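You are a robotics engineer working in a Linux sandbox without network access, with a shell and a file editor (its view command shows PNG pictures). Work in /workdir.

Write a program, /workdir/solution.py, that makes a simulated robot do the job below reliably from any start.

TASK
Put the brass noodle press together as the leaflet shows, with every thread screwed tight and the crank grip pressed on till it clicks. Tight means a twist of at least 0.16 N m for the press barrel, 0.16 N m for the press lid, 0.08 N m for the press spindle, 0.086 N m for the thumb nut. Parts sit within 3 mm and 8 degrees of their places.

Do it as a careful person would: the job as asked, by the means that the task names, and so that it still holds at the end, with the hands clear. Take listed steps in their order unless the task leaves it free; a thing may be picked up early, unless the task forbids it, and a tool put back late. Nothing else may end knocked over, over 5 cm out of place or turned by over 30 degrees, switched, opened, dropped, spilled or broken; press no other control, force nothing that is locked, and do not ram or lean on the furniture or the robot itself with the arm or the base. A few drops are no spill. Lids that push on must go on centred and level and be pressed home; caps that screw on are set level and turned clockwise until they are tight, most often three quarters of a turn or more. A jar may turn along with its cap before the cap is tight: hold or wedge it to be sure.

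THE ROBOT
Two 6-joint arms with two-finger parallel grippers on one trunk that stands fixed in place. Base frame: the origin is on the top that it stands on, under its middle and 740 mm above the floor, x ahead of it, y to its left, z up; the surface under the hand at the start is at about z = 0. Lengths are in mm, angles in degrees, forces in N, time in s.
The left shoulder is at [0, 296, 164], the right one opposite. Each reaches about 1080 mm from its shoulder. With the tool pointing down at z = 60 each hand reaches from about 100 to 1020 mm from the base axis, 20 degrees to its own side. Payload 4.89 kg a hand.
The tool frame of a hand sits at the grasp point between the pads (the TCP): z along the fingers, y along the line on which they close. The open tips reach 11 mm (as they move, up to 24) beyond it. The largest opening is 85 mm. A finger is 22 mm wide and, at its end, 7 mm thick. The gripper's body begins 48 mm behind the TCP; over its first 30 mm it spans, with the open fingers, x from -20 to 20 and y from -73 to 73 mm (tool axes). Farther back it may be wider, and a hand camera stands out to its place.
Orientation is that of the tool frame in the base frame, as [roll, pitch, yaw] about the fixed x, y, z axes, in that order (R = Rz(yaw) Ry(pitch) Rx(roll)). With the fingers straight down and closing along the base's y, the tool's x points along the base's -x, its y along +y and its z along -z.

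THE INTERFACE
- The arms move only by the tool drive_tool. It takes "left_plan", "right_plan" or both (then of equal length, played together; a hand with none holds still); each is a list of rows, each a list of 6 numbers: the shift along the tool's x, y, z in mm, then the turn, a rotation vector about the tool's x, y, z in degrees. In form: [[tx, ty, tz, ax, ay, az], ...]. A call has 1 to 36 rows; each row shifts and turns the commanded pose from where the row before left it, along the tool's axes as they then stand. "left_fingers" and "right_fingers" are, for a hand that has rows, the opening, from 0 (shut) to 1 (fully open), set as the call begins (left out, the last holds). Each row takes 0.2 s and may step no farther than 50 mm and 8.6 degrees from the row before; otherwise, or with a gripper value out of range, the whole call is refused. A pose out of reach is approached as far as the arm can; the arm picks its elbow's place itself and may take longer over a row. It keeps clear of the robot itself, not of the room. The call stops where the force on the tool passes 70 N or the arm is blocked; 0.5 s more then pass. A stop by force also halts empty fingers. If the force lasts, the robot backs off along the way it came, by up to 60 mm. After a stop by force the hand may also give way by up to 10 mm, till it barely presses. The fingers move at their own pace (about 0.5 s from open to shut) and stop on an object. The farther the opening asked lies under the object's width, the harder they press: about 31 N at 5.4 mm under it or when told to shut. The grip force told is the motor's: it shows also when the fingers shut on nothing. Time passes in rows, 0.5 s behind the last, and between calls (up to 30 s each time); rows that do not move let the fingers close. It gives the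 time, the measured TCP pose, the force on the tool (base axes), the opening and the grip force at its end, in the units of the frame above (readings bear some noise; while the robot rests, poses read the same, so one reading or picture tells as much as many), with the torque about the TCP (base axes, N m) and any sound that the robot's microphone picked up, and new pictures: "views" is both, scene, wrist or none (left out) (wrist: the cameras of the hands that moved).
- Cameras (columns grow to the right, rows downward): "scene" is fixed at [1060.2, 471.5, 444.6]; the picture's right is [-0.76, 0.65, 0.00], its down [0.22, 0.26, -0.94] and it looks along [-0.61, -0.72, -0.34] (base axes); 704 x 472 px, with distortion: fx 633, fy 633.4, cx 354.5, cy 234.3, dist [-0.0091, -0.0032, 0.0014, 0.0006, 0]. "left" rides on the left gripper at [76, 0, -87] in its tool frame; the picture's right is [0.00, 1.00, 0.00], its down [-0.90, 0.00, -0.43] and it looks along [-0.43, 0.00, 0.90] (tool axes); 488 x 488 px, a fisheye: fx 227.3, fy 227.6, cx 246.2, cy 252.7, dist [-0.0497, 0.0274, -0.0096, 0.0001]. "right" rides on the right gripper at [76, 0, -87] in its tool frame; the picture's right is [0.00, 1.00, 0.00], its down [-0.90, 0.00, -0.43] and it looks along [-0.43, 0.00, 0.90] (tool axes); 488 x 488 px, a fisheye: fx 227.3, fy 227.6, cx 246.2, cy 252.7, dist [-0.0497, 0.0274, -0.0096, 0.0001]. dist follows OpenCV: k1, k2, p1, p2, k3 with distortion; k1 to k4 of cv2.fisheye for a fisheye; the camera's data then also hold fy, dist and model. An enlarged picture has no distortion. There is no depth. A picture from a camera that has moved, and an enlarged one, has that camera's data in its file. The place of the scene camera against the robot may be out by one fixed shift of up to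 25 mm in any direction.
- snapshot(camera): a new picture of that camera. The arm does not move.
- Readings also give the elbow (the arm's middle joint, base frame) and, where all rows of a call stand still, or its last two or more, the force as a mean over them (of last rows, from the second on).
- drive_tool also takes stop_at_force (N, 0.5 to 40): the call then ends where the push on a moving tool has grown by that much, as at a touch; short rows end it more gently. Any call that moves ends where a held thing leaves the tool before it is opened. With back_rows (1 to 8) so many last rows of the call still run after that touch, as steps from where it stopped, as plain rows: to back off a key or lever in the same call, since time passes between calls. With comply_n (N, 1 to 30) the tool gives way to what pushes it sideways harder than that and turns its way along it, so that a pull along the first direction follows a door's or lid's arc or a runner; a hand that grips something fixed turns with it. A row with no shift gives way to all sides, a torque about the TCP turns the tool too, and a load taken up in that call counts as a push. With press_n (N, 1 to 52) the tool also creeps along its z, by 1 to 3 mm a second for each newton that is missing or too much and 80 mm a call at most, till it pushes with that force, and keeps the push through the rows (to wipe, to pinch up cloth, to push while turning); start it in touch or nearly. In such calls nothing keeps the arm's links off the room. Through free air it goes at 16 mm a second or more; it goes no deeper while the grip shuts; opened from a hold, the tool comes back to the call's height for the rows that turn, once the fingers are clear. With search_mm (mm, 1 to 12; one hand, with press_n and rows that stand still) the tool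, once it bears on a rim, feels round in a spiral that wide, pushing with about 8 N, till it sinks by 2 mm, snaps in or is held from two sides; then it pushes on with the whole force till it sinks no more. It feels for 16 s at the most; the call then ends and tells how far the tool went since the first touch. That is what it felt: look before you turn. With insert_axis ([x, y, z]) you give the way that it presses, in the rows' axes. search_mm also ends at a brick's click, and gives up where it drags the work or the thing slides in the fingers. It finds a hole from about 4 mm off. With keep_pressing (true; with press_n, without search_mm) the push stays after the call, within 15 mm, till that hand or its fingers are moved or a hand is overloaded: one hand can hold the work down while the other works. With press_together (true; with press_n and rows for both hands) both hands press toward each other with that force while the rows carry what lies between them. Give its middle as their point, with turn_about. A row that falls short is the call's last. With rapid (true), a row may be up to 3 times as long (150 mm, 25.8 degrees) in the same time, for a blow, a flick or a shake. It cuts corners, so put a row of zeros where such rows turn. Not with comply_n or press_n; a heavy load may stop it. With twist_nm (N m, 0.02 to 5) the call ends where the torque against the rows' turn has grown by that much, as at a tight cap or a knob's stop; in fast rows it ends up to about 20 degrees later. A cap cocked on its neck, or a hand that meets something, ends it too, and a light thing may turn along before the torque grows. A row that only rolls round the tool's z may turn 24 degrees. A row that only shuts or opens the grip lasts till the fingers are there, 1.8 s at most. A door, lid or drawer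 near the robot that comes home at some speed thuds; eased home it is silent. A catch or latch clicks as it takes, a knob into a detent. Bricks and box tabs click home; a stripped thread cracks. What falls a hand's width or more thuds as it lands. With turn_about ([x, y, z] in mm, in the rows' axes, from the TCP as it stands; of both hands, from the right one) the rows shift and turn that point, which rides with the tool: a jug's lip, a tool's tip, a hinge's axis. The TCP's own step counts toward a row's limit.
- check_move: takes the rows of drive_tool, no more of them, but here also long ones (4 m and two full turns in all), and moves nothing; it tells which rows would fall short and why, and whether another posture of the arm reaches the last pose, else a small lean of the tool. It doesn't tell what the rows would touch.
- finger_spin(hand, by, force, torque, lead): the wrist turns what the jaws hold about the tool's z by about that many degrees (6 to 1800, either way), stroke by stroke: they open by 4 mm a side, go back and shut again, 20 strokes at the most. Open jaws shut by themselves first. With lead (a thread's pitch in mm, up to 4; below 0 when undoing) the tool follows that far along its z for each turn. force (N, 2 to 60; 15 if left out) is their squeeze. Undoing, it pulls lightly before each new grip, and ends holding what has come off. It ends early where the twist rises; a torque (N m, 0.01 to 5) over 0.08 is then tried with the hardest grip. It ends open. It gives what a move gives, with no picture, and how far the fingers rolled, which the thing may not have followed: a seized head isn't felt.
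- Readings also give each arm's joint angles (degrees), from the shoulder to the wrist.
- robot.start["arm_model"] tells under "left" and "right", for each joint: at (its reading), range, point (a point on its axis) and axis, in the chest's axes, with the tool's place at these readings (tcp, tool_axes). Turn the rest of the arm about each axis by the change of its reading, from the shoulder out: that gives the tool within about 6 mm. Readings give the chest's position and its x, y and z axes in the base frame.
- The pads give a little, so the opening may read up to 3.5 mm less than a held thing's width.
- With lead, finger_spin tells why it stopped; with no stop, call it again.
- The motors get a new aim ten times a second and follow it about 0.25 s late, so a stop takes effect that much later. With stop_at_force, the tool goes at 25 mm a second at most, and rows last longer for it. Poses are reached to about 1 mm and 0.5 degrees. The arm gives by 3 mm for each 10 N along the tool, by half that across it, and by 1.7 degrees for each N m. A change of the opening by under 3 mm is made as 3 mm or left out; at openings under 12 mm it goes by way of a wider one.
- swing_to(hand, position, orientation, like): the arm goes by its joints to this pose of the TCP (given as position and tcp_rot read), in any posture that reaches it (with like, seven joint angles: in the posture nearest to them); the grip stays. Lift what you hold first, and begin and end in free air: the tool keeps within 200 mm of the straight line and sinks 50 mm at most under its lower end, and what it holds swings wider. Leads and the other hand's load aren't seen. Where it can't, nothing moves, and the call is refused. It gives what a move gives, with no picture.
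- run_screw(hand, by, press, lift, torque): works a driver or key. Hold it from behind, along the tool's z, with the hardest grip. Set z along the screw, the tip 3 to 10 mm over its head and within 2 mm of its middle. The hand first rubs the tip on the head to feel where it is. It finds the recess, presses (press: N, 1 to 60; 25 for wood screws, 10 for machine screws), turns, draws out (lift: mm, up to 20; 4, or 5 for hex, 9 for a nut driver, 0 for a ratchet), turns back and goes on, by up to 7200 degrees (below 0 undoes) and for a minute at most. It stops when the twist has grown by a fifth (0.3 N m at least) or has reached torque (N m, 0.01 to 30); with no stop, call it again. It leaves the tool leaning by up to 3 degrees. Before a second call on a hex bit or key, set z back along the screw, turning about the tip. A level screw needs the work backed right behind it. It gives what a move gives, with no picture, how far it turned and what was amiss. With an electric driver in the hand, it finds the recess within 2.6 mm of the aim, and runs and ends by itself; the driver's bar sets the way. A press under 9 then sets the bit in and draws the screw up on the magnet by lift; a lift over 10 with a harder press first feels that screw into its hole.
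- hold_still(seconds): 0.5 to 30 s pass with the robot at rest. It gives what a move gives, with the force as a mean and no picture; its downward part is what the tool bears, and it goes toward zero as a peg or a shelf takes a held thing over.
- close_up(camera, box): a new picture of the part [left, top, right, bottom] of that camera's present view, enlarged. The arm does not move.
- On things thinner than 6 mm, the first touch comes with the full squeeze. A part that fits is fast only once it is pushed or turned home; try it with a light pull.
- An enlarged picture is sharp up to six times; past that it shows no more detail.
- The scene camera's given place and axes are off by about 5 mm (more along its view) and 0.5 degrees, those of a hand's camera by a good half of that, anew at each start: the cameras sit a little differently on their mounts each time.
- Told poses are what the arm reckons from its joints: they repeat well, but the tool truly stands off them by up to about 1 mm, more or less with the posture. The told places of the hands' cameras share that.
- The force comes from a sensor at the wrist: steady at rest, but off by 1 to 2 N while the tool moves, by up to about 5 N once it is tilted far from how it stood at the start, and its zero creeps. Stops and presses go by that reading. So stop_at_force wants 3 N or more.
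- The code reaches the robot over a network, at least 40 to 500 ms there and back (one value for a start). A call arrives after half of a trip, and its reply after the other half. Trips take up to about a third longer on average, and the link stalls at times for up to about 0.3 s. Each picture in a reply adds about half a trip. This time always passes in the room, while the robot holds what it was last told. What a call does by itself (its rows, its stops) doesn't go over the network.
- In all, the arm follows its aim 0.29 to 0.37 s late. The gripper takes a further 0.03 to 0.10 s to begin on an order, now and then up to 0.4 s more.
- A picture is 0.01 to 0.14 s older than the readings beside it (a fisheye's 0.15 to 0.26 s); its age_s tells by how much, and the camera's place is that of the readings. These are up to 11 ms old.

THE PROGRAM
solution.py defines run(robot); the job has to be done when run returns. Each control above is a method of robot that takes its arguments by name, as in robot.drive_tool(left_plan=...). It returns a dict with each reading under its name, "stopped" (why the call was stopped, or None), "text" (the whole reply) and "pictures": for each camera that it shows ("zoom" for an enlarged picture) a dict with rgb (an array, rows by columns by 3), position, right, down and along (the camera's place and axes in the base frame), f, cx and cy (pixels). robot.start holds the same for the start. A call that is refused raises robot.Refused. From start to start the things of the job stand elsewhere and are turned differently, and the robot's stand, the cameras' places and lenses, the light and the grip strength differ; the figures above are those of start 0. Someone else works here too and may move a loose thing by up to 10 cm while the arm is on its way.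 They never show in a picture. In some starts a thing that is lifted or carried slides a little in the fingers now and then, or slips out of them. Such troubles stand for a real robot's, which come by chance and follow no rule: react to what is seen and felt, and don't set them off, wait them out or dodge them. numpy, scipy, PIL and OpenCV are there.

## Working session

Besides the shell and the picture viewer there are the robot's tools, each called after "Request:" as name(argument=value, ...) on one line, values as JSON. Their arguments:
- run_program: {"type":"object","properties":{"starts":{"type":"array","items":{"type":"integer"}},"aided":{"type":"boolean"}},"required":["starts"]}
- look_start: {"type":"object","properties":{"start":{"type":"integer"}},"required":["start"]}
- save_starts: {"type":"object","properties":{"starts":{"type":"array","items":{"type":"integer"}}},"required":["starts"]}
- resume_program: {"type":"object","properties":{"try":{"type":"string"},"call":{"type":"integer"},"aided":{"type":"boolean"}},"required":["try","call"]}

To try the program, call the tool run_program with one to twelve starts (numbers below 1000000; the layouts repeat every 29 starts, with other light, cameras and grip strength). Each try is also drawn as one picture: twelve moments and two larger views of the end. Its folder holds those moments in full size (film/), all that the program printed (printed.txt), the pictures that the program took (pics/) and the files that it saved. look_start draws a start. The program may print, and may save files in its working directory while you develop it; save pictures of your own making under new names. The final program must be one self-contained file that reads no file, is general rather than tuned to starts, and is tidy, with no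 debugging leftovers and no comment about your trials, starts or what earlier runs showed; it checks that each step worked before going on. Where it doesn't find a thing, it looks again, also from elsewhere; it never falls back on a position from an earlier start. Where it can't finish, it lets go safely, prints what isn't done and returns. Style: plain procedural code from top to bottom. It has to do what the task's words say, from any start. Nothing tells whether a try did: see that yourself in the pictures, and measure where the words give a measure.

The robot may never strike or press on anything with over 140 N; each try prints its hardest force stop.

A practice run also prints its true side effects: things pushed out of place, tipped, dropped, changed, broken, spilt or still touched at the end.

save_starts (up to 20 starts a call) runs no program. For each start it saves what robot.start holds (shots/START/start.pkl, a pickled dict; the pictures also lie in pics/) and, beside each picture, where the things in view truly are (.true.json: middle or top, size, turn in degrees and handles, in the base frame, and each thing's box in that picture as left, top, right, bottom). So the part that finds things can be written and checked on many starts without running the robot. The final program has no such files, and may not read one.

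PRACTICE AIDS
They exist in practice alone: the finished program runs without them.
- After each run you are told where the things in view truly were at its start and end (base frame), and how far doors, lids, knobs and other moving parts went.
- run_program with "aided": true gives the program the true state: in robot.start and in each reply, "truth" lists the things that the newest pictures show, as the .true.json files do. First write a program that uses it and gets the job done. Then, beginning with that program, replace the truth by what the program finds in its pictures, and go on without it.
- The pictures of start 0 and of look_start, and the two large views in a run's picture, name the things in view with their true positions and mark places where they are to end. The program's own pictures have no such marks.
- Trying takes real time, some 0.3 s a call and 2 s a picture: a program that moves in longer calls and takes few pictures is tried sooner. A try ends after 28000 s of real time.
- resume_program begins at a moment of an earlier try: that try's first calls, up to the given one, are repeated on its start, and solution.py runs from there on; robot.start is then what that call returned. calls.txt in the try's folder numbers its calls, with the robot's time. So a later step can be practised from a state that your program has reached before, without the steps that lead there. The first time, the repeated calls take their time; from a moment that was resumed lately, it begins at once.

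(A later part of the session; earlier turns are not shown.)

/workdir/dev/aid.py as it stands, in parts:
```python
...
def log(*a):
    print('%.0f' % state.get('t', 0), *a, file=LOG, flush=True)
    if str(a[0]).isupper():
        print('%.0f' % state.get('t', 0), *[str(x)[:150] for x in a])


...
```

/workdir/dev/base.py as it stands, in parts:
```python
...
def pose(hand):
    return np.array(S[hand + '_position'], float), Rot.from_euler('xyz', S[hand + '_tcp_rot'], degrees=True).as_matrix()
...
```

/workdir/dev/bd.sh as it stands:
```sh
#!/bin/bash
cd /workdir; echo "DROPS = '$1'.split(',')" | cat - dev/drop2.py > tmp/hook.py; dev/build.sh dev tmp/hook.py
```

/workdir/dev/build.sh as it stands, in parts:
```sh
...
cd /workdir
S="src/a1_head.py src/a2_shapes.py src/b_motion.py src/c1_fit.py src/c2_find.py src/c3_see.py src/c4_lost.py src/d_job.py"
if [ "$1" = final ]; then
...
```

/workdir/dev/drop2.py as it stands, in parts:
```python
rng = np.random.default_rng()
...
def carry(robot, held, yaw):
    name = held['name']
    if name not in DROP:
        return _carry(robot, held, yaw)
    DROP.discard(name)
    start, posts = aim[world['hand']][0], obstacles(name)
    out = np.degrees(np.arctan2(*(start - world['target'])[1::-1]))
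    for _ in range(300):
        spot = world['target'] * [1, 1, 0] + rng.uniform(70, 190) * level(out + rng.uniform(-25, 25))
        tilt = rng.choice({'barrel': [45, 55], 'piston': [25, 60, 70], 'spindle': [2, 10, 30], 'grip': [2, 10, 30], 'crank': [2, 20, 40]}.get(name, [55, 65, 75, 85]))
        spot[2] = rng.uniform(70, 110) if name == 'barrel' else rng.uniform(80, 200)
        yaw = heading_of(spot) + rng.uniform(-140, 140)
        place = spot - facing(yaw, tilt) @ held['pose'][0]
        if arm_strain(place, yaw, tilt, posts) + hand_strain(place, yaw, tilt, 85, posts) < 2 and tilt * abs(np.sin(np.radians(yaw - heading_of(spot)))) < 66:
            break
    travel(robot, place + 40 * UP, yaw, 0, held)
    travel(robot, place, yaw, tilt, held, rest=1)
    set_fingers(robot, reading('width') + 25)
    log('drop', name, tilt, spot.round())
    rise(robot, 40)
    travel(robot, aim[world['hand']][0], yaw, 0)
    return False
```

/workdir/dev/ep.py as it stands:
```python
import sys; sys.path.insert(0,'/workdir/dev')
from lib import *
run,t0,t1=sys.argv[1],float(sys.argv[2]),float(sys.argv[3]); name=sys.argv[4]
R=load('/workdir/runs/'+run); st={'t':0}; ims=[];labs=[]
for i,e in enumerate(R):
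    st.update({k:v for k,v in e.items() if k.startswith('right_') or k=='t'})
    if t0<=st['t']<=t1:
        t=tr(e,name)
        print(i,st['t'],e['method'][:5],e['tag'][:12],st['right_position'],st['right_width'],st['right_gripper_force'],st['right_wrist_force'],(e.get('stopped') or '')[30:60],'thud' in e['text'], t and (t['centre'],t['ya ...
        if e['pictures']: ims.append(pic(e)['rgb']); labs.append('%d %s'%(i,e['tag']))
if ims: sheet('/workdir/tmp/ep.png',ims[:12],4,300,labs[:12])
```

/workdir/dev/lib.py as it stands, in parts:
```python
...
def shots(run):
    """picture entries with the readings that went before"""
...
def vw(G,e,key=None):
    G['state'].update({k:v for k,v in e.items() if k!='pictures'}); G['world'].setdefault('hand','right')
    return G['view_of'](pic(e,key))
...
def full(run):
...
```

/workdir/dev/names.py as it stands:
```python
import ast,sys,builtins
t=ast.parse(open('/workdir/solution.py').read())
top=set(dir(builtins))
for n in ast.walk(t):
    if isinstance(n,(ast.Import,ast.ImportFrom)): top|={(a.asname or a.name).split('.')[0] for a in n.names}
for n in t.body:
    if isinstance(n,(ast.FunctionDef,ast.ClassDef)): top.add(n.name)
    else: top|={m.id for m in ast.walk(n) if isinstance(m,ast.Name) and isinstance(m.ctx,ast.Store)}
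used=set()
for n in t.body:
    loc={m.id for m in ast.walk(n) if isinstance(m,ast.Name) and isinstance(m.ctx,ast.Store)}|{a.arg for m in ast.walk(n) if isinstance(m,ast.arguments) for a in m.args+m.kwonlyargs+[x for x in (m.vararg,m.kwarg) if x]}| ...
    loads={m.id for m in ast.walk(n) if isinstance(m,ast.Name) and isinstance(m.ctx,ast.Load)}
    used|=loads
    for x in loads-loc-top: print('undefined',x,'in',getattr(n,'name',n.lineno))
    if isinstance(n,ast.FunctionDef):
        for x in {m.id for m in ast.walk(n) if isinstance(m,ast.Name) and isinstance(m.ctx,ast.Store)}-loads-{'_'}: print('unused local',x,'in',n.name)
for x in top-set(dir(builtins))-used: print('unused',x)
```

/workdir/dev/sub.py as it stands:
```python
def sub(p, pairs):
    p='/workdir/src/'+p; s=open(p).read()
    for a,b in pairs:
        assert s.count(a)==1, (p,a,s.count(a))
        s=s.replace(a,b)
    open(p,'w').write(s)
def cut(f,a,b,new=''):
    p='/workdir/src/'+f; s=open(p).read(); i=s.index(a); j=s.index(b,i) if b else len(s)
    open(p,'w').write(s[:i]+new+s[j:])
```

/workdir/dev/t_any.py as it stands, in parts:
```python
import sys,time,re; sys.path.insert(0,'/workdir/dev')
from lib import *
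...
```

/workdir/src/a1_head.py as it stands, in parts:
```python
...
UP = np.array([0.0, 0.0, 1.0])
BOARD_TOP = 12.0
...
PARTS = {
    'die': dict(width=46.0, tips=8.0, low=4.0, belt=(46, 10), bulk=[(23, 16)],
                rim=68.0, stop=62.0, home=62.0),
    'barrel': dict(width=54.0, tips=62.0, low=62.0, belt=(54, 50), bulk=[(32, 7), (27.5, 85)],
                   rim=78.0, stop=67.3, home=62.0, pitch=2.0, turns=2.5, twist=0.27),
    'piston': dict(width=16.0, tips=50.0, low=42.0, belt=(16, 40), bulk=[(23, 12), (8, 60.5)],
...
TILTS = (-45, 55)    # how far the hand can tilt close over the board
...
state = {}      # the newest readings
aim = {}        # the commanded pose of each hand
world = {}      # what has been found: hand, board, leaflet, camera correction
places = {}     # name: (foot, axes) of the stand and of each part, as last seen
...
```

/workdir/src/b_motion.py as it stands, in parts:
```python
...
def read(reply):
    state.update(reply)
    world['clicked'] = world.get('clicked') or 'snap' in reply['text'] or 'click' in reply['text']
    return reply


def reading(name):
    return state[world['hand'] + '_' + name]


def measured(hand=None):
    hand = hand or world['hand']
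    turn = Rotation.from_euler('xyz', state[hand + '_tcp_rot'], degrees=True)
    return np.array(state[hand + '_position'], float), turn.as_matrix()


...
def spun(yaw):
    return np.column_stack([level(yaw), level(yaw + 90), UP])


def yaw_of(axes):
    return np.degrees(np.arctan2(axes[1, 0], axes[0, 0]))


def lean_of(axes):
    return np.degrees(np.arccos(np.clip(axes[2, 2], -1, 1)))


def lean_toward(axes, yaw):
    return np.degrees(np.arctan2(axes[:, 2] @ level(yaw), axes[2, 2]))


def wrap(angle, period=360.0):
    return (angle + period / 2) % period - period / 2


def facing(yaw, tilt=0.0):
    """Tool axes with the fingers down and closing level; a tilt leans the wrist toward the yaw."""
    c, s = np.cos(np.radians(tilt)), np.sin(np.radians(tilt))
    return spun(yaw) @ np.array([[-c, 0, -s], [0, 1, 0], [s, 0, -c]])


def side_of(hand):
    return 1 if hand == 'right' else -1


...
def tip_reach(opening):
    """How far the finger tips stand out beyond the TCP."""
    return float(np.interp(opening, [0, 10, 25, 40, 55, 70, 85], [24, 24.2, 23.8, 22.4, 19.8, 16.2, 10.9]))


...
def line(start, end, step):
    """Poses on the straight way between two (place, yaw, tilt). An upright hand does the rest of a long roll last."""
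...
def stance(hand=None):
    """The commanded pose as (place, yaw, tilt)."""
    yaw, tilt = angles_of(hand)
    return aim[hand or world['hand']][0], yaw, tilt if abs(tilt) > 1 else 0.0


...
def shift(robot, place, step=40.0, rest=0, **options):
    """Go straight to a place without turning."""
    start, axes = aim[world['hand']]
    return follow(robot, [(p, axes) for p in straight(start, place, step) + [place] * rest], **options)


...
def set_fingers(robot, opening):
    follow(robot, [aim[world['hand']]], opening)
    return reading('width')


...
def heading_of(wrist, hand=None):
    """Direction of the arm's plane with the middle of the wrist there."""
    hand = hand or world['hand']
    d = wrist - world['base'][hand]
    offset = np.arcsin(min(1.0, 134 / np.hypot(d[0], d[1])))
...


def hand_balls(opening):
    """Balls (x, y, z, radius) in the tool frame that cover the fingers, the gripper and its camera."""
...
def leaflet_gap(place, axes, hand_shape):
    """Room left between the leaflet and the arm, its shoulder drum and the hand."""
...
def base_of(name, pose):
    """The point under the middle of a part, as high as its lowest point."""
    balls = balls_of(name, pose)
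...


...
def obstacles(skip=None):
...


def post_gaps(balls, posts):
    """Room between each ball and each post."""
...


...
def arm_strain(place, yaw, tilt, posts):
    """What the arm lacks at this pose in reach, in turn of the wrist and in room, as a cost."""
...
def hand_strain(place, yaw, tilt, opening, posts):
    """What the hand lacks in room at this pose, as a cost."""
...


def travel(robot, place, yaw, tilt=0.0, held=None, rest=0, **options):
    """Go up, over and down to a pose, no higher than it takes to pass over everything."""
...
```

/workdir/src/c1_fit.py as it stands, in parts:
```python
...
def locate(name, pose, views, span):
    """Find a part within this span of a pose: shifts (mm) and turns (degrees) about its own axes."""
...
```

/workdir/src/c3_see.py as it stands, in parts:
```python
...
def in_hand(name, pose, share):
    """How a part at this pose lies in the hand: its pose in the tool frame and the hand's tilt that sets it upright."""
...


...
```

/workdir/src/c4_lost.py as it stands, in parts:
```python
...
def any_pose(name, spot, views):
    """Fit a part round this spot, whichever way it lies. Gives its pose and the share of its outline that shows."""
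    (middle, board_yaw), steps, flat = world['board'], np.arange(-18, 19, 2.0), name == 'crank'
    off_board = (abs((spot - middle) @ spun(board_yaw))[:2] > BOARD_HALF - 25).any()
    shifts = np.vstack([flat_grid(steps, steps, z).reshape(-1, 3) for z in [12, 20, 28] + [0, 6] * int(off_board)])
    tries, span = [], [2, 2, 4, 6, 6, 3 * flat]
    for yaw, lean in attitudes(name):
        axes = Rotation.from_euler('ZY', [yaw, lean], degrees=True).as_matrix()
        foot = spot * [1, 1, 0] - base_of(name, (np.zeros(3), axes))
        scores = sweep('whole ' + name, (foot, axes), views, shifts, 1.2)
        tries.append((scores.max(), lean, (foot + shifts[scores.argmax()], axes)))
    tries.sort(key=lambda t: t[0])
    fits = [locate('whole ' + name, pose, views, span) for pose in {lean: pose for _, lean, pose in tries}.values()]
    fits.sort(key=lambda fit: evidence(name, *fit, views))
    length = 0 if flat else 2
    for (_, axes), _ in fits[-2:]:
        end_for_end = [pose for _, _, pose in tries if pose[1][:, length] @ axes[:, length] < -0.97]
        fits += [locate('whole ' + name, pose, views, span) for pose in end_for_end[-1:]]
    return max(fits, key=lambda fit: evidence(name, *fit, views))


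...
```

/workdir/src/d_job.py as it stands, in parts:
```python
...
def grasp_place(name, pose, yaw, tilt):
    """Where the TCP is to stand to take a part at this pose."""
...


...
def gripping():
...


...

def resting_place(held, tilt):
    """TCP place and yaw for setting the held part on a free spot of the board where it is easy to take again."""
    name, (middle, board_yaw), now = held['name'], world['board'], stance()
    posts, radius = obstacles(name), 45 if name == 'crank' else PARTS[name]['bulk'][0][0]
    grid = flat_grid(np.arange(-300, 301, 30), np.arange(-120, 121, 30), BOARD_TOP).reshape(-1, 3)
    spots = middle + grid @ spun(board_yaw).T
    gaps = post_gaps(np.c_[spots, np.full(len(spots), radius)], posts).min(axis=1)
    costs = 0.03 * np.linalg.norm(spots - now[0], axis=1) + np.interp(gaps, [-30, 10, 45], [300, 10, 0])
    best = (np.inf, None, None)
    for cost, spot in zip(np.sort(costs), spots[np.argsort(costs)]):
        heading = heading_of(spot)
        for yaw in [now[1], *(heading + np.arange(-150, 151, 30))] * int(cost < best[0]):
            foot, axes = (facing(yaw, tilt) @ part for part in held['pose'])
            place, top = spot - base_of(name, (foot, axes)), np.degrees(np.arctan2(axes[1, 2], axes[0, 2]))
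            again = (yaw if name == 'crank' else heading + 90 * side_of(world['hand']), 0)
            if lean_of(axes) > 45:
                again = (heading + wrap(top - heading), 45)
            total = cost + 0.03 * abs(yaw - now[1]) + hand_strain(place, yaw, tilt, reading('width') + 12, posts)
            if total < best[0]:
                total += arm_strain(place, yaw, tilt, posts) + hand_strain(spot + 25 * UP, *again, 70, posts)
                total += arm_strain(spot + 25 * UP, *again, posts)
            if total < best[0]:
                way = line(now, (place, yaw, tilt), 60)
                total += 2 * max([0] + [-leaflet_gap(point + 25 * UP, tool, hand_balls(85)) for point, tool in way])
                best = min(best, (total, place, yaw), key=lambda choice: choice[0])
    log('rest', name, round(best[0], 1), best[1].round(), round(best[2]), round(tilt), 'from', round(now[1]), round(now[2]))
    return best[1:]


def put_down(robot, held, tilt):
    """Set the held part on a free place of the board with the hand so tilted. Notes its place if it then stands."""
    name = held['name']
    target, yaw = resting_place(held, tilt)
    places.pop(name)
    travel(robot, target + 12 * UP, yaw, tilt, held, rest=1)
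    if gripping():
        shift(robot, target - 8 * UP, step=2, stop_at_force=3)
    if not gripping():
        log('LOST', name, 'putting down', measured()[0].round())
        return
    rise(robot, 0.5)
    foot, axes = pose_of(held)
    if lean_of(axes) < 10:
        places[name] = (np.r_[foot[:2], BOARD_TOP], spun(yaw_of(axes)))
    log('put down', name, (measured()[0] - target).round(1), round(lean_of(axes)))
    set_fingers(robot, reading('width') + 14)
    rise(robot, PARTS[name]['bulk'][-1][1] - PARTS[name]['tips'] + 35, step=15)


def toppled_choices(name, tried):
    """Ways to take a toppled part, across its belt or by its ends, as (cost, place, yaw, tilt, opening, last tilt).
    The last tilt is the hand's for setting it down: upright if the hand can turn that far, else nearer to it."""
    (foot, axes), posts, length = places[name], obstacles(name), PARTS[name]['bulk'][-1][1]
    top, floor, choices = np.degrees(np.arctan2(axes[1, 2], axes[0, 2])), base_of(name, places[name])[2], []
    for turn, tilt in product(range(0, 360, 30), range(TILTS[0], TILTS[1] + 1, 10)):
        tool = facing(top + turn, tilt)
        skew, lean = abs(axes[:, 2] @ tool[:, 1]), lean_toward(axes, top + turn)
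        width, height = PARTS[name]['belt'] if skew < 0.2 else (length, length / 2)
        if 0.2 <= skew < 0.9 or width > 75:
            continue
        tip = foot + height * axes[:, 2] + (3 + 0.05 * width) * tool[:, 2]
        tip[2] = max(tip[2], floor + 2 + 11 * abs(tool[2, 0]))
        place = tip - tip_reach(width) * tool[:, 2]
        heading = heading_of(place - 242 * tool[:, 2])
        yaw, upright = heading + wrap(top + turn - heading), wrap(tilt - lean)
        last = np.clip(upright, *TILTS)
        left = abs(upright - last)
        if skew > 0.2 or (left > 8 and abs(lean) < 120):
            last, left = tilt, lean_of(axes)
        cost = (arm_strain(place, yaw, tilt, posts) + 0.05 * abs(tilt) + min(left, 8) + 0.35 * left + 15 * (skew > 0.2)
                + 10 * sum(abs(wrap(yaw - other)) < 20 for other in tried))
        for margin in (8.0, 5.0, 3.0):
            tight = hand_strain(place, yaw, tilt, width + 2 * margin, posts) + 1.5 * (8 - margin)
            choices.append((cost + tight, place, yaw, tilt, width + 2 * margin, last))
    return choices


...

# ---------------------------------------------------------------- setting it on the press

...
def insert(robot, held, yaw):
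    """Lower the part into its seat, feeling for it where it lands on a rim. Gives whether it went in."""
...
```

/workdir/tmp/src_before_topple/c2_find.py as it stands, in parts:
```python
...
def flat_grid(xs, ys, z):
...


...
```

```bash
cd /workdir; cat > tmp/e.py <<'EOF'
import sys,re; sys.path.insert(0,'/workdir/dev')
from sub import *
cut('c4_lost.py','    length = 0 if flat','    return max(fits, key=lambda fit: evidence','''    for (foot, axes), _ in [] if flat else fits[-3:]:
        end_for_end = (foot + 2 * PARTS[name]['belt'][1] * axes[:, 2], axes * [-1, 1, -1])
        if 45 < lean_of(axes) < 135:
            fits.append(locate('whole ' + name, end_for_end, views, span))
''')
sub('a1_head.py',[("belt=(54, 50)","belt=(54, 44)")])
EOF
python3 tmp/e.py
export OMP_NUM_THREADS=1 OPENBLAS_NUM_THREADS=1
V=1 python3 dev/t_any.py spindle '02[12]_*' > tmp/o1.txt 2>&1 &
cat > tmp/t.py <<'EOF'
import sys; sys.path.insert(0,'/workdir/dev')
from t_any import *
run='/workdir/runs/022_start0'; G=full(run); S=shots(run); vw(G,S[-1]); P=G['places']; I=np.eye(3)
for n,p in dict(die=(565,-160,62),barrel=(565,-160,62),lid=(436,-407,12),spindle=(513,168,12),nut=(569,61,12),grip=(545,120,12)).items(): P[n]=(np.array(p,float),I)
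A=G['Rotation'].from_euler('ZY',[3,107],degrees=True).as_matrix(); P['piston']=(np.array([440,-273,28.5])-30*A[:,2],A)
posts=G['obstacles']('piston')
for c in sorted(G['toppled_choices']('piston',[]),key=lambda c:c[0]):
    if c[4]==32 and c[3] in (55,-45,5): print(round(c[0],1),c[1].round(),round(c[2]),c[3],c[5],'arm',round(G['arm_strain'](c[1],c[2],c[3],posts),1),'hand',round(G['hand_strain'](c[1],c[2],c[3],32,posts),1), G['arm_balls'](c[1],G['facing'](c[2],c[3]))[1:], round(G['post_gaps'](G['arm_balls'](c[1],G['facing'](c[2],c[3]))[0],posts).min()))
EOF
python3 tmp/t.py; grep "rest\|put down" runs/022_start*/log.txt; wait; cat tmp/o1.txt
```

```text
45.7 [ 451. -272.   46.] 3 5 5 arm 0.0 hand 0.0 (np.float64(2.029437948447151), np.float64(143.9473715553247)) 131
50.8 [ 466. -272.   38.] 3 55 -45.0 arm 38.6 hand 0.0 (np.float64(2.335008457291532), np.float64(256.2395219465569)) 66
136.6 [ 448. -273.   46.] -177 5 5 arm 90.9 hand 0.0 (np.float64(1.9100323128047745), np.float64(94.7985889944689)) 154
191.7 [ 464. -272.   40.] -177 -45 55.0 arm 180.0 hand 0.0 (np.float64(2.3013565351836487), np.float64(293.6681446442998)) 64
918.9 [ 435. -273.   40.] 3 -45 -45 arm 871.2 hand 0.0 (np.float64(1.0576161304919232), np.float64(-61.84805700382478)) 187
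1089.8 [ 433. -273.   38.] -177 55 55 arm 1041.6 hand 0.0 (np.float64(0.7354892642884633), np.float64(-62.15190631848898)) 175
runs/022_start0/log.txt:233 rest piston 9.7 [ 444. -273.   44.] 2 -15 from -51 -15
runs/022_start0/log.txt:242 put down piston [-0.1 -0.9  1.9] 107
runs/022_start0/log.txt:282 rest piston 1.2 [ 451. -272.   46.] 4 5 from 4 5
runs/022_start0/log.txt:287 put down piston [0.  0.8 3.1] 106
runs/022_start0/log.txt:326 rest piston 1.1 [ 451. -271.   45.] 3 5 from 3 5
runs/022_start0/log.txt:330 put down piston [-0.5 -0.4  1.7] 107
runs/022_start0/log.txt:370 rest piston 1.1 [ 451. -272.   45.] 3 5 from 3 5
runs/022_start0/log.txt:375 put down piston [-0.   0.1  1.8] 106
runs/022_start0/log.txt:415 rest piston 1.1 [ 451. -272.   45.] 3 5 from 3 5
runs/022_start0/log.txt:419 put down piston [0.  0.4 1.2] 107
runs/022_start0/log.txt:456 rest piston 1.1 [ 451. -272.   45.] 2 5 from 2 5
runs/022_start0/log.txt:461 put down piston [ 0.  -0.1  1.7] 107
runs/022_start0/log.txt:496 rest piston 1.1 [ 451. -272.   45.] 3 5 from 3 5
runs/022_start0/log.txt:500 put down piston [-0.1 -0.1  2.4] 107
runs/022_start0/log.txt:537 rest piston 1.1 [ 451. -273.   45.] 2 5 from 2 5
runs/022_start0/log.txt:542 put down piston [0.2 0.3 1.6] 107
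runs/022_start0/log.txt:577 rest piston 1.1 [ 451. -272.   45.] 2 5 from 2 5
runs/022_start0/log.txt:582 put down piston [0.2 0.2 1.7] 107
runs/022_start0/log.txt:620 rest piston 1.1 [ 451. -274.   45.] 0 5 from 0 5
runs/022_start0/log.txt:625 put down piston [-0.2  0.1  1.4] 107
runs/022_start0/log.txt:664 rest piston 1.1 [ 451. -272.   45.] 2 5 from 2 5
runs/022_start0/log.txt:669 put down piston [ 0.2 -0.3  1.9] 107
runs/022_start1/log.txt:86 rest die 6.3 [467. 115.  39.] 41 11 from 41 0
runs/022_start1/log.txt:92 put down die [0.1 0.  0.8] 2
runs/022_start1/log.txt:228 rest piston 5.3 [ 441. -269.   54.] 78 -15 from 78 -15
runs/022_start1/log.txt:234 put down piston [ 0.1 -0.3  1.3] 91
runs/022_start1/log.txt:274 rest piston 6.0 [ 444. -282.   67.] 152 -45 from 76 55
runs/022_start1/log.txt:282 put down piston [0.3 0.6 9.3] 7
runs/022_start1/log.txt:330 rest lid 5.0 [ 524. -389.   53.] 90 35 from 90 35
runs/022_start1/log.txt:336 put down lid [-0.5 -0.5  0.5] 0
runs/022_start1/log.txt:491 rest spindle 12.1 [ 434. -174.   41.] 104 55 from 5 -45
runs/022_start1/log.txt:503 put down spindle [-0.7  0.9 -3.5] 80
runs/022_start1/log.txt:534 rest spindle 6.0 [ 438. -141.   56.] -75 55 from -75 -35
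runs/022_start1/log.txt:541 put down spindle [0.5 0.4 0.5] 0
runs/022_start7/log.txt:270 rest piston 8.5 [ 599. -292.   45.] 58 5 from -87 5
runs/022_start7/log.txt:280 put down piston [ 0.2 -0.9  1.7] 107
runs/022_start7/log.txt:322 rest piston 9.1 [ 564. -325.   66.] 54 55 from -127 -45
runs/022_start7/log.txt:336 put down piston [-0.1  0.4  0.8] 7
runs/022_start8/log.txt:396 rest spindle 7.1 [600. 142.  56.] 177 55 from 177 -35
runs/022_start8/log.txt:403 put down spindle [ 0.2 -0.4  0.9] 0
runs/022_start8/log.txt:629 rest nut 6.0 [439.  62.  39.] 75 45 from 75 45
runs/022_start8/log.txt:636 put down nut [-0.  -0.6 -0.2] 0
runs/022_start8/log.txt:790 rest grip 3.5 [465.  76.  39.] -106 45 from -106 45
runs/022_start8/log.txt:795 put down grip [ 0.   0.1 -1.1] 87
runs/022_start8/log.txt:831 rest grip 2.1 [462.  98.  56.] 73 -42 from 73 45
runs/022_start8/log.txt:838 put down grip [-0.3  0.2  0.9] 0
ok  /021_start0 123 spindle 72 8s e22.2 s0.55 L72 | e22.1 s0.55 L72 | e18.7 s0.54 L109 | e18.7 s0.54 L109 | e7.1 s0.40 L107 | e6.0 s0.38 L73 | e6.0 s0.38 L73 | e2.8 s0.29 L100 | e2.8 s0.29 L100
ok  /021_start1 124 spindle 90 8s e34.0 s0.63 L90 | e28.9 s0.60 L90 | e13.0 s0.50 L90 | e13.0 s0.50 L90 | e3.9 s0.35 L95 | e3.9 s0.35 L95 | e0.1 s0.18 L30 | e0.1 s0.18 L30 | e0.0 s0.13 L60
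ok  021_start11 108 spindle 106 8s e26.1 s0.54 L106 | e3.2 s0.31 L72 | e3.2 s0.31 L72 | e1.9 s0.25 L111 | e1.9 s0.25 L111 | e1.3 s0.33 L116 | e0.9 s0.23 L71 | e0.7 s0.26 L64 | e0.7 s0.26 L64
ok  /021_start7 124 spindle 90 9s e13.3 s0.48 L90 | e10.0 s0.44 L88 | e6.4 s0.41 L90 | e6.4 s0.41 L90 | e1.9 s0.29 L95 | e1.9 s0.29 L95 | e1.1 s0.22 L6 | e1.1 s0.22 L6 | e1.0 s0.21 L11
ok  /021_start8 121 spindle 90 8s e15.7 s0.50 L90 | e6.2 s0.43 L90 | e6.2 s0.43 L90 | e1.3 s0.26 L90 | e0.3 s0.17 L97 | e0.3 s0.17 L97 | e0.2 s0.17 L15 | e0.2 s0.17 L15 | e0.2 s0.21 L81
ok  /021_start9 122 spindle 90 8s e20.4 s0.51 L90 | e9.3 s0.47 L90 | e9.3 s0.47 L90 | e1.1 s0.20 L18 | e1.1 s0.20 L18 | e1.0 s0.19 L10 | e1.0 s0.19 L10 | e0.7 s0.18 L53 | e0.7 s0.18 L53
ok  /022_start1 267 spindle 0 8s e34.4 s0.62 L0 | e34.4 s0.62 L0 | e7.8 s0.39 L4 | e7.8 s0.39 L4 | e2.8 s0.29 L27 | e2.8 s0.29 L27 | e1.3 s0.26 L45 | e1.3 s0.26 L45 | e0.2 s0.17 L97
ok  /022_start1 283 spindle 90 9s e15.7 s0.47 L90 | e15.7 s0.47 L90 | e10.1 s0.45 L90 | e10.1 s0.45 L90 | e1.9 s0.28 L98 | e1.9 s0.28 L98 | e0.7 s0.21 L94 | e0.4 s0.23 L82 | e0.4 s0.23 L82
ok  /022_start8 218 spindle 90 9s e13.9 s0.48 L90 | e10.0 s0.45 L89 | e5.9 s0.42 L90 | e5.9 s0.42 L90 | e1.9 s0.28 L94 | e0.8 s0.25 L82 | e0.8 s0.25 L82 | e0.7 s0.25 L99 | e0.7 s0.25 L99
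```

```bash
cd /workdir; python3 dev/ep.py 022_start1 268 286 piston | cut -c1-190; python3 dev/ep.py 022_start1 500 504 spindle | cut -c1-190; python3 dev/ep.py 022_start8 793 796 grip | cut -c1-190; sed -n 272,286p runs/022_start1/log.txt | cut -c1-200 | head -0; awk '$1>=268 && $1<=290' runs/022_start1/log.txt | cut -c1-220
```

```text
155 268.8 drive  [444.9, -242.7, 129.9] 32.6 0.1 [0.2, 0.4, 0.6]  False ([439.0, -268.0, 28.0], -11.0, 107)
156 271.1 drive  [445.0, -242.4, 67.6] 32.6 0.0 [1.1, 2.1, 6.3]  False ([439.0, -268.0, 28.0], -11.0, 107)
157 273.2 drive  [444.4, -243.3, 38.2] 32.6 0.0 [1.0, 2.3, 5.7]  False ([439.0, -268.0, 28.0], -11.0, 107)
158 274.3 drive  [444.5, -243.2, 38.4] 15.9 31.7 [0.5, 2.5, 6.8]  False ([438.0, -268.0, 28.0], -11.0, 107)
159 279.5 drive  [444.7, -281.1, 79.2] 15.9 32.0 [-2.0, 2.2, -1.6]  False ([428.0, -273.0, 50.0], 53.0, 15)
160 280.8 drive  [444.6, -281.0, 75.8] 15.9 31.8 [-2.0, 2.5, -0.3]  the force on the tool changed False ([428.0, -273.0, 47.0], 53.0, 15)
161 281.8 drive  [444.5, -280.9, 76.5] 15.9 32.1 [-2.0, 2.5, -1.9]  False ([428.0, -273.0, 48.0], 53.0, 15)
162 282.8 drive  [444.5, -280.9, 76.5] 29.6 0.0 [-2.0, 2.5, -1.4]  False ([435.0, -278.0, 42.0], 53.0, 0)
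163 284.4 drive  [444.7, -281.0, 122.0] 29.6 0.1 [-1.8, 2.2, -2.3]  False ([435.0, -278.0, 42.0], 53.0, 0)
275 502.0 drive  [433.0, -172.9, 37.2] 25.9 31.8 [1.2, 1.3, 7.2] : the force on the tool change False ([437.0, -191.0, 26.0], -16.0, 101)
276 502.9 drive  [433.0, -172.9, 37.2] 25.9 31.7 [1.2, 1.5, 6.5]  False ([437.0, -191.0, 26.0], -15.0, 101)
277 504.0 drive  [433.0, -172.9, 37.1] 40.0 0.0 [0.8, 1.5, 6.1]  False ([436.0, -194.0, 25.0], 15.0, 90)
437 794.2 drive  [464.7, 76.0, 37.6] 22.9 33.8 [1.6, -0.8, 2.0] : the force on the tool change False ([465.0, 81.0, 23.0], -8.0, 86)
438 795.2 drive  [464.7, 76.0, 37.6] 22.9 34.0 [1.7, -0.9, 1.5]  False ([465.0, 81.0, 23.0], -8.0, 86)
274 rest piston 6.0 [ 444. -282.   67.] 152 -45 from 76 55
281    . {'stop_at_force': 3} stopped in row 4: the force on the tool changed by as much as was asked
282 put down piston [0.3 0.6 9.3] 7
289 loose piston [ 435.1 -278.4   12.1] 0.88 err [ 0.1 -0.4  0.1] tilt 0
```

```bash
cd /workdir; cat > tmp/e.py <<'EOF'
import sys,re; sys.path.insert(0,'/workdir/dev')
from sub import *
cut('d_job.py','def resting_place','def put_down','''def toppled_grasp(name, pose, turn, tilt):
    """Place and yaw of the hand, and the width between the pads, for taking a toppled part across its belt or by its
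    ends; the turn counts from the way that its top points. Gives None if the pads would meet it askew."""
    (foot, axes), length = pose, PARTS[name]['bulk'][-1][1]
    yaw = np.degrees(np.arctan2(axes[1, 2], axes[0, 2])) + turn
    tool = facing(yaw, tilt)
    skew = abs(axes[:, 2] @ tool[:, 1])
    width, height = PARTS[name]['belt'] if skew < 0.2 else (length, length / 2)
    if 0.2 <= skew < 0.9 or width > 75:
        return None
    tip = foot + height * axes[:, 2] + (3 + 0.05 * width) * tool[:, 2]
    tip[2] = max(tip[2], base_of(name, pose)[2] + 2 + 11 * abs(tool[2, 0]))
    place = tip - tip_reach(width) * tool[:, 2]
    heading = heading_of(place - 242 * tool[:, 2])
    return place, heading + wrap(yaw - heading), width


def strain_to_retake(name, pose, posts):
    """How hard it would be to take a part from this pose: from above, or so that it can be stood up."""
    if lean_of(pose[1]) > 20 and name != 'crank':
        tilt = TILTS[1]
        place, yaw, width = toppled_grasp(name, pose, 0, tilt)
    else:
        heading, tilt, width = heading_of(pose[0]), 0, PARTS[name]['width']
        yaw = heading + (wrap(yaw_of(pose[1]) - heading) if name == 'crank' else 90 * side_of(world['hand']))
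        place = grasp_place(name, pose, yaw, 0)
    return arm_strain(place, yaw, tilt, posts) + hand_strain(place, yaw, tilt, width + 16, posts)


def resting_place(held, tilt):
    """TCP place and yaw for setting the held part on a free spot of the board where it is easy to take again."""
    name, (middle, board_yaw), now = held['name'], world['board'], stance()
    posts, radius = obstacles(name), 45 if name == 'crank' else PARTS[name]['bulk'][0][0]
    grid = flat_grid(np.arange(-300, 301, 30), np.arange(-120, 121, 30), BOARD_TOP).reshape(-1, 3)
    spots = middle + grid @ spun(board_yaw).T
    gaps = post_gaps(np.c_[spots, np.full(len(spots), radius)], posts).min(axis=1)
    costs = 0.03 * np.linalg.norm(spots - now[0], axis=1) + np.interp(gaps, [-30, 10, 45], [300, 10, 0])
    best = (np.inf, None, None)
    for cost, spot in zip(np.sort(costs), spots[np.argsort(costs)]):
        for yaw in [now[1], *(heading_of(spot) + np.arange(-150, 151, 30))]:
            total = cost + 0.03 * abs(yaw - now[1])
            if total < best[0]:
                foot, axes = (facing(yaw, tilt) @ part for part in held['pose'])
                place = spot - base_of(name, (foot, axes))
                total += arm_strain(place, yaw, tilt, posts) + strain_to_retake(name, (place + foot, axes), posts)
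                total += hand_strain(place, yaw, tilt, reading('width') + 14, posts)
            if total < best[0]:
                way = line(now, (place, yaw, tilt), 60)
                total += 2 * max([0] + [-leaflet_gap(point + 25 * UP, tool, hand_balls(85)) for point, tool in way])
                best = min(best, (total, place, yaw), key=lambda choice: choice[0])
    log('rest', name, round(best[0], 1), best[1].round(), round(best[2]), round(tilt), 'from', round(now[1]), round(now[2]))
    return best[1:]


''')
cut('d_job.py','def toppled_choices','# ---------------------------------------------------------------- setting it on','''def righting_choices(name, tried):
    """Ways to take a toppled part, as (cost, place, yaw, tilt, opening, last tilt). The last tilt is the hand's for
    setting it down: upright if the hand can turn that far, else on its side."""
    axes, posts, choices = places[name][1], obstacles(name), []
    for turn, tilt in product(range(0, 360, 30), range(TILTS[0], TILTS[1] + 1, 10)):
        grasp = toppled_grasp(name, places[name], turn, tilt)
        if grasp is None:
            continue
        place, yaw, width = grasp
        lean, by_ends = lean_toward(axes, yaw), width != PARTS[name]['belt'][0]
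        last = np.clip(wrap(tilt - lean), *TILTS)
        left = abs(wrap(tilt - lean) - last)
        if by_ends or (left > 8 and abs(lean) < 120):
            last, left = tilt, lean_of(axes)
        cost = (arm_strain(place, yaw, tilt, posts) + 0.05 * abs(tilt) + 15 * by_ends
                + min(left, 8) + left * (0.35 + 0.1 * len(tried)) + 5 * tried.count((turn, tilt)))
        for margin in (8.0, 5.0, 3.0):
            tight = hand_strain(place, yaw, tilt, width + 2 * margin, posts) + 1.5 * (8 - margin)
            choices.append((cost + tight, place, yaw, tilt, width + 2 * margin, last))
    return choices


def turn_up(robot, name, tried):
    """Take a toppled part and set it down again: on its foot, or else so that this can be done next."""
    cost, place, yaw, tilt, opening, last = min(righting_choices(name, tried), key=lambda choice: choice[0])
    log('TURN', name, 'cost', round(cost, 1), place.round(), 'yaw', round(yaw), 'tilt', tilt, round(last), opening)
    tried.append(yaw)
    travel(robot, np.r_[place[:2], aim[world['hand']][0][2]], yaw, opening=opening)
    travel(robot, place + 30 * UP, yaw, tilt, rest=1)
    shift(robot, place, step=5, rest=1, stop_at_force=5)
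    if measured()[0][2] < place[2] + 3:
        set_fingers(robot, 0)
    if gripping():
        put_down(robot, in_hand(name, places[name], 0), last)
    else:
        log('NO GRIP', name, state['stopped'], (measured()[0] - place).round(1), reading('width'))
        places.pop(name)
        set_fingers(robot, opening)


''')
sub('d_job.py',[(" + 5 * tried.count((turn, tilt)))"," + 5 * sum(abs(wrap(yaw - t)) < 15 for t in tried))")])
EOF
python3 tmp/e.py; python3 - <<'EOF'
s=open('/workdir/dev/drop2.py').read()
s=s.replace(".get(name, [55, 65, 75, 85])",".get(name, [70, 80, 88])")
s=s.replace("spot[2] = rng.uniform(70, 110) if name == 'barrel' else rng.uniform(80, 200)","spot[2] = rng.uniform(50, 70) if name in ('barrel', 'die', 'lid') else rng.uniform(70, 160)\n        spot[2] += 0.9 * max(0, tilt - 55)")
open('/workdir/dev/drop2.py','w').write(s)
EOF
dev/bd.sh die,barrel,piston,lid,spindle,nut,grip; python3 dev/names.py
```

```text
1669 solution.py
```

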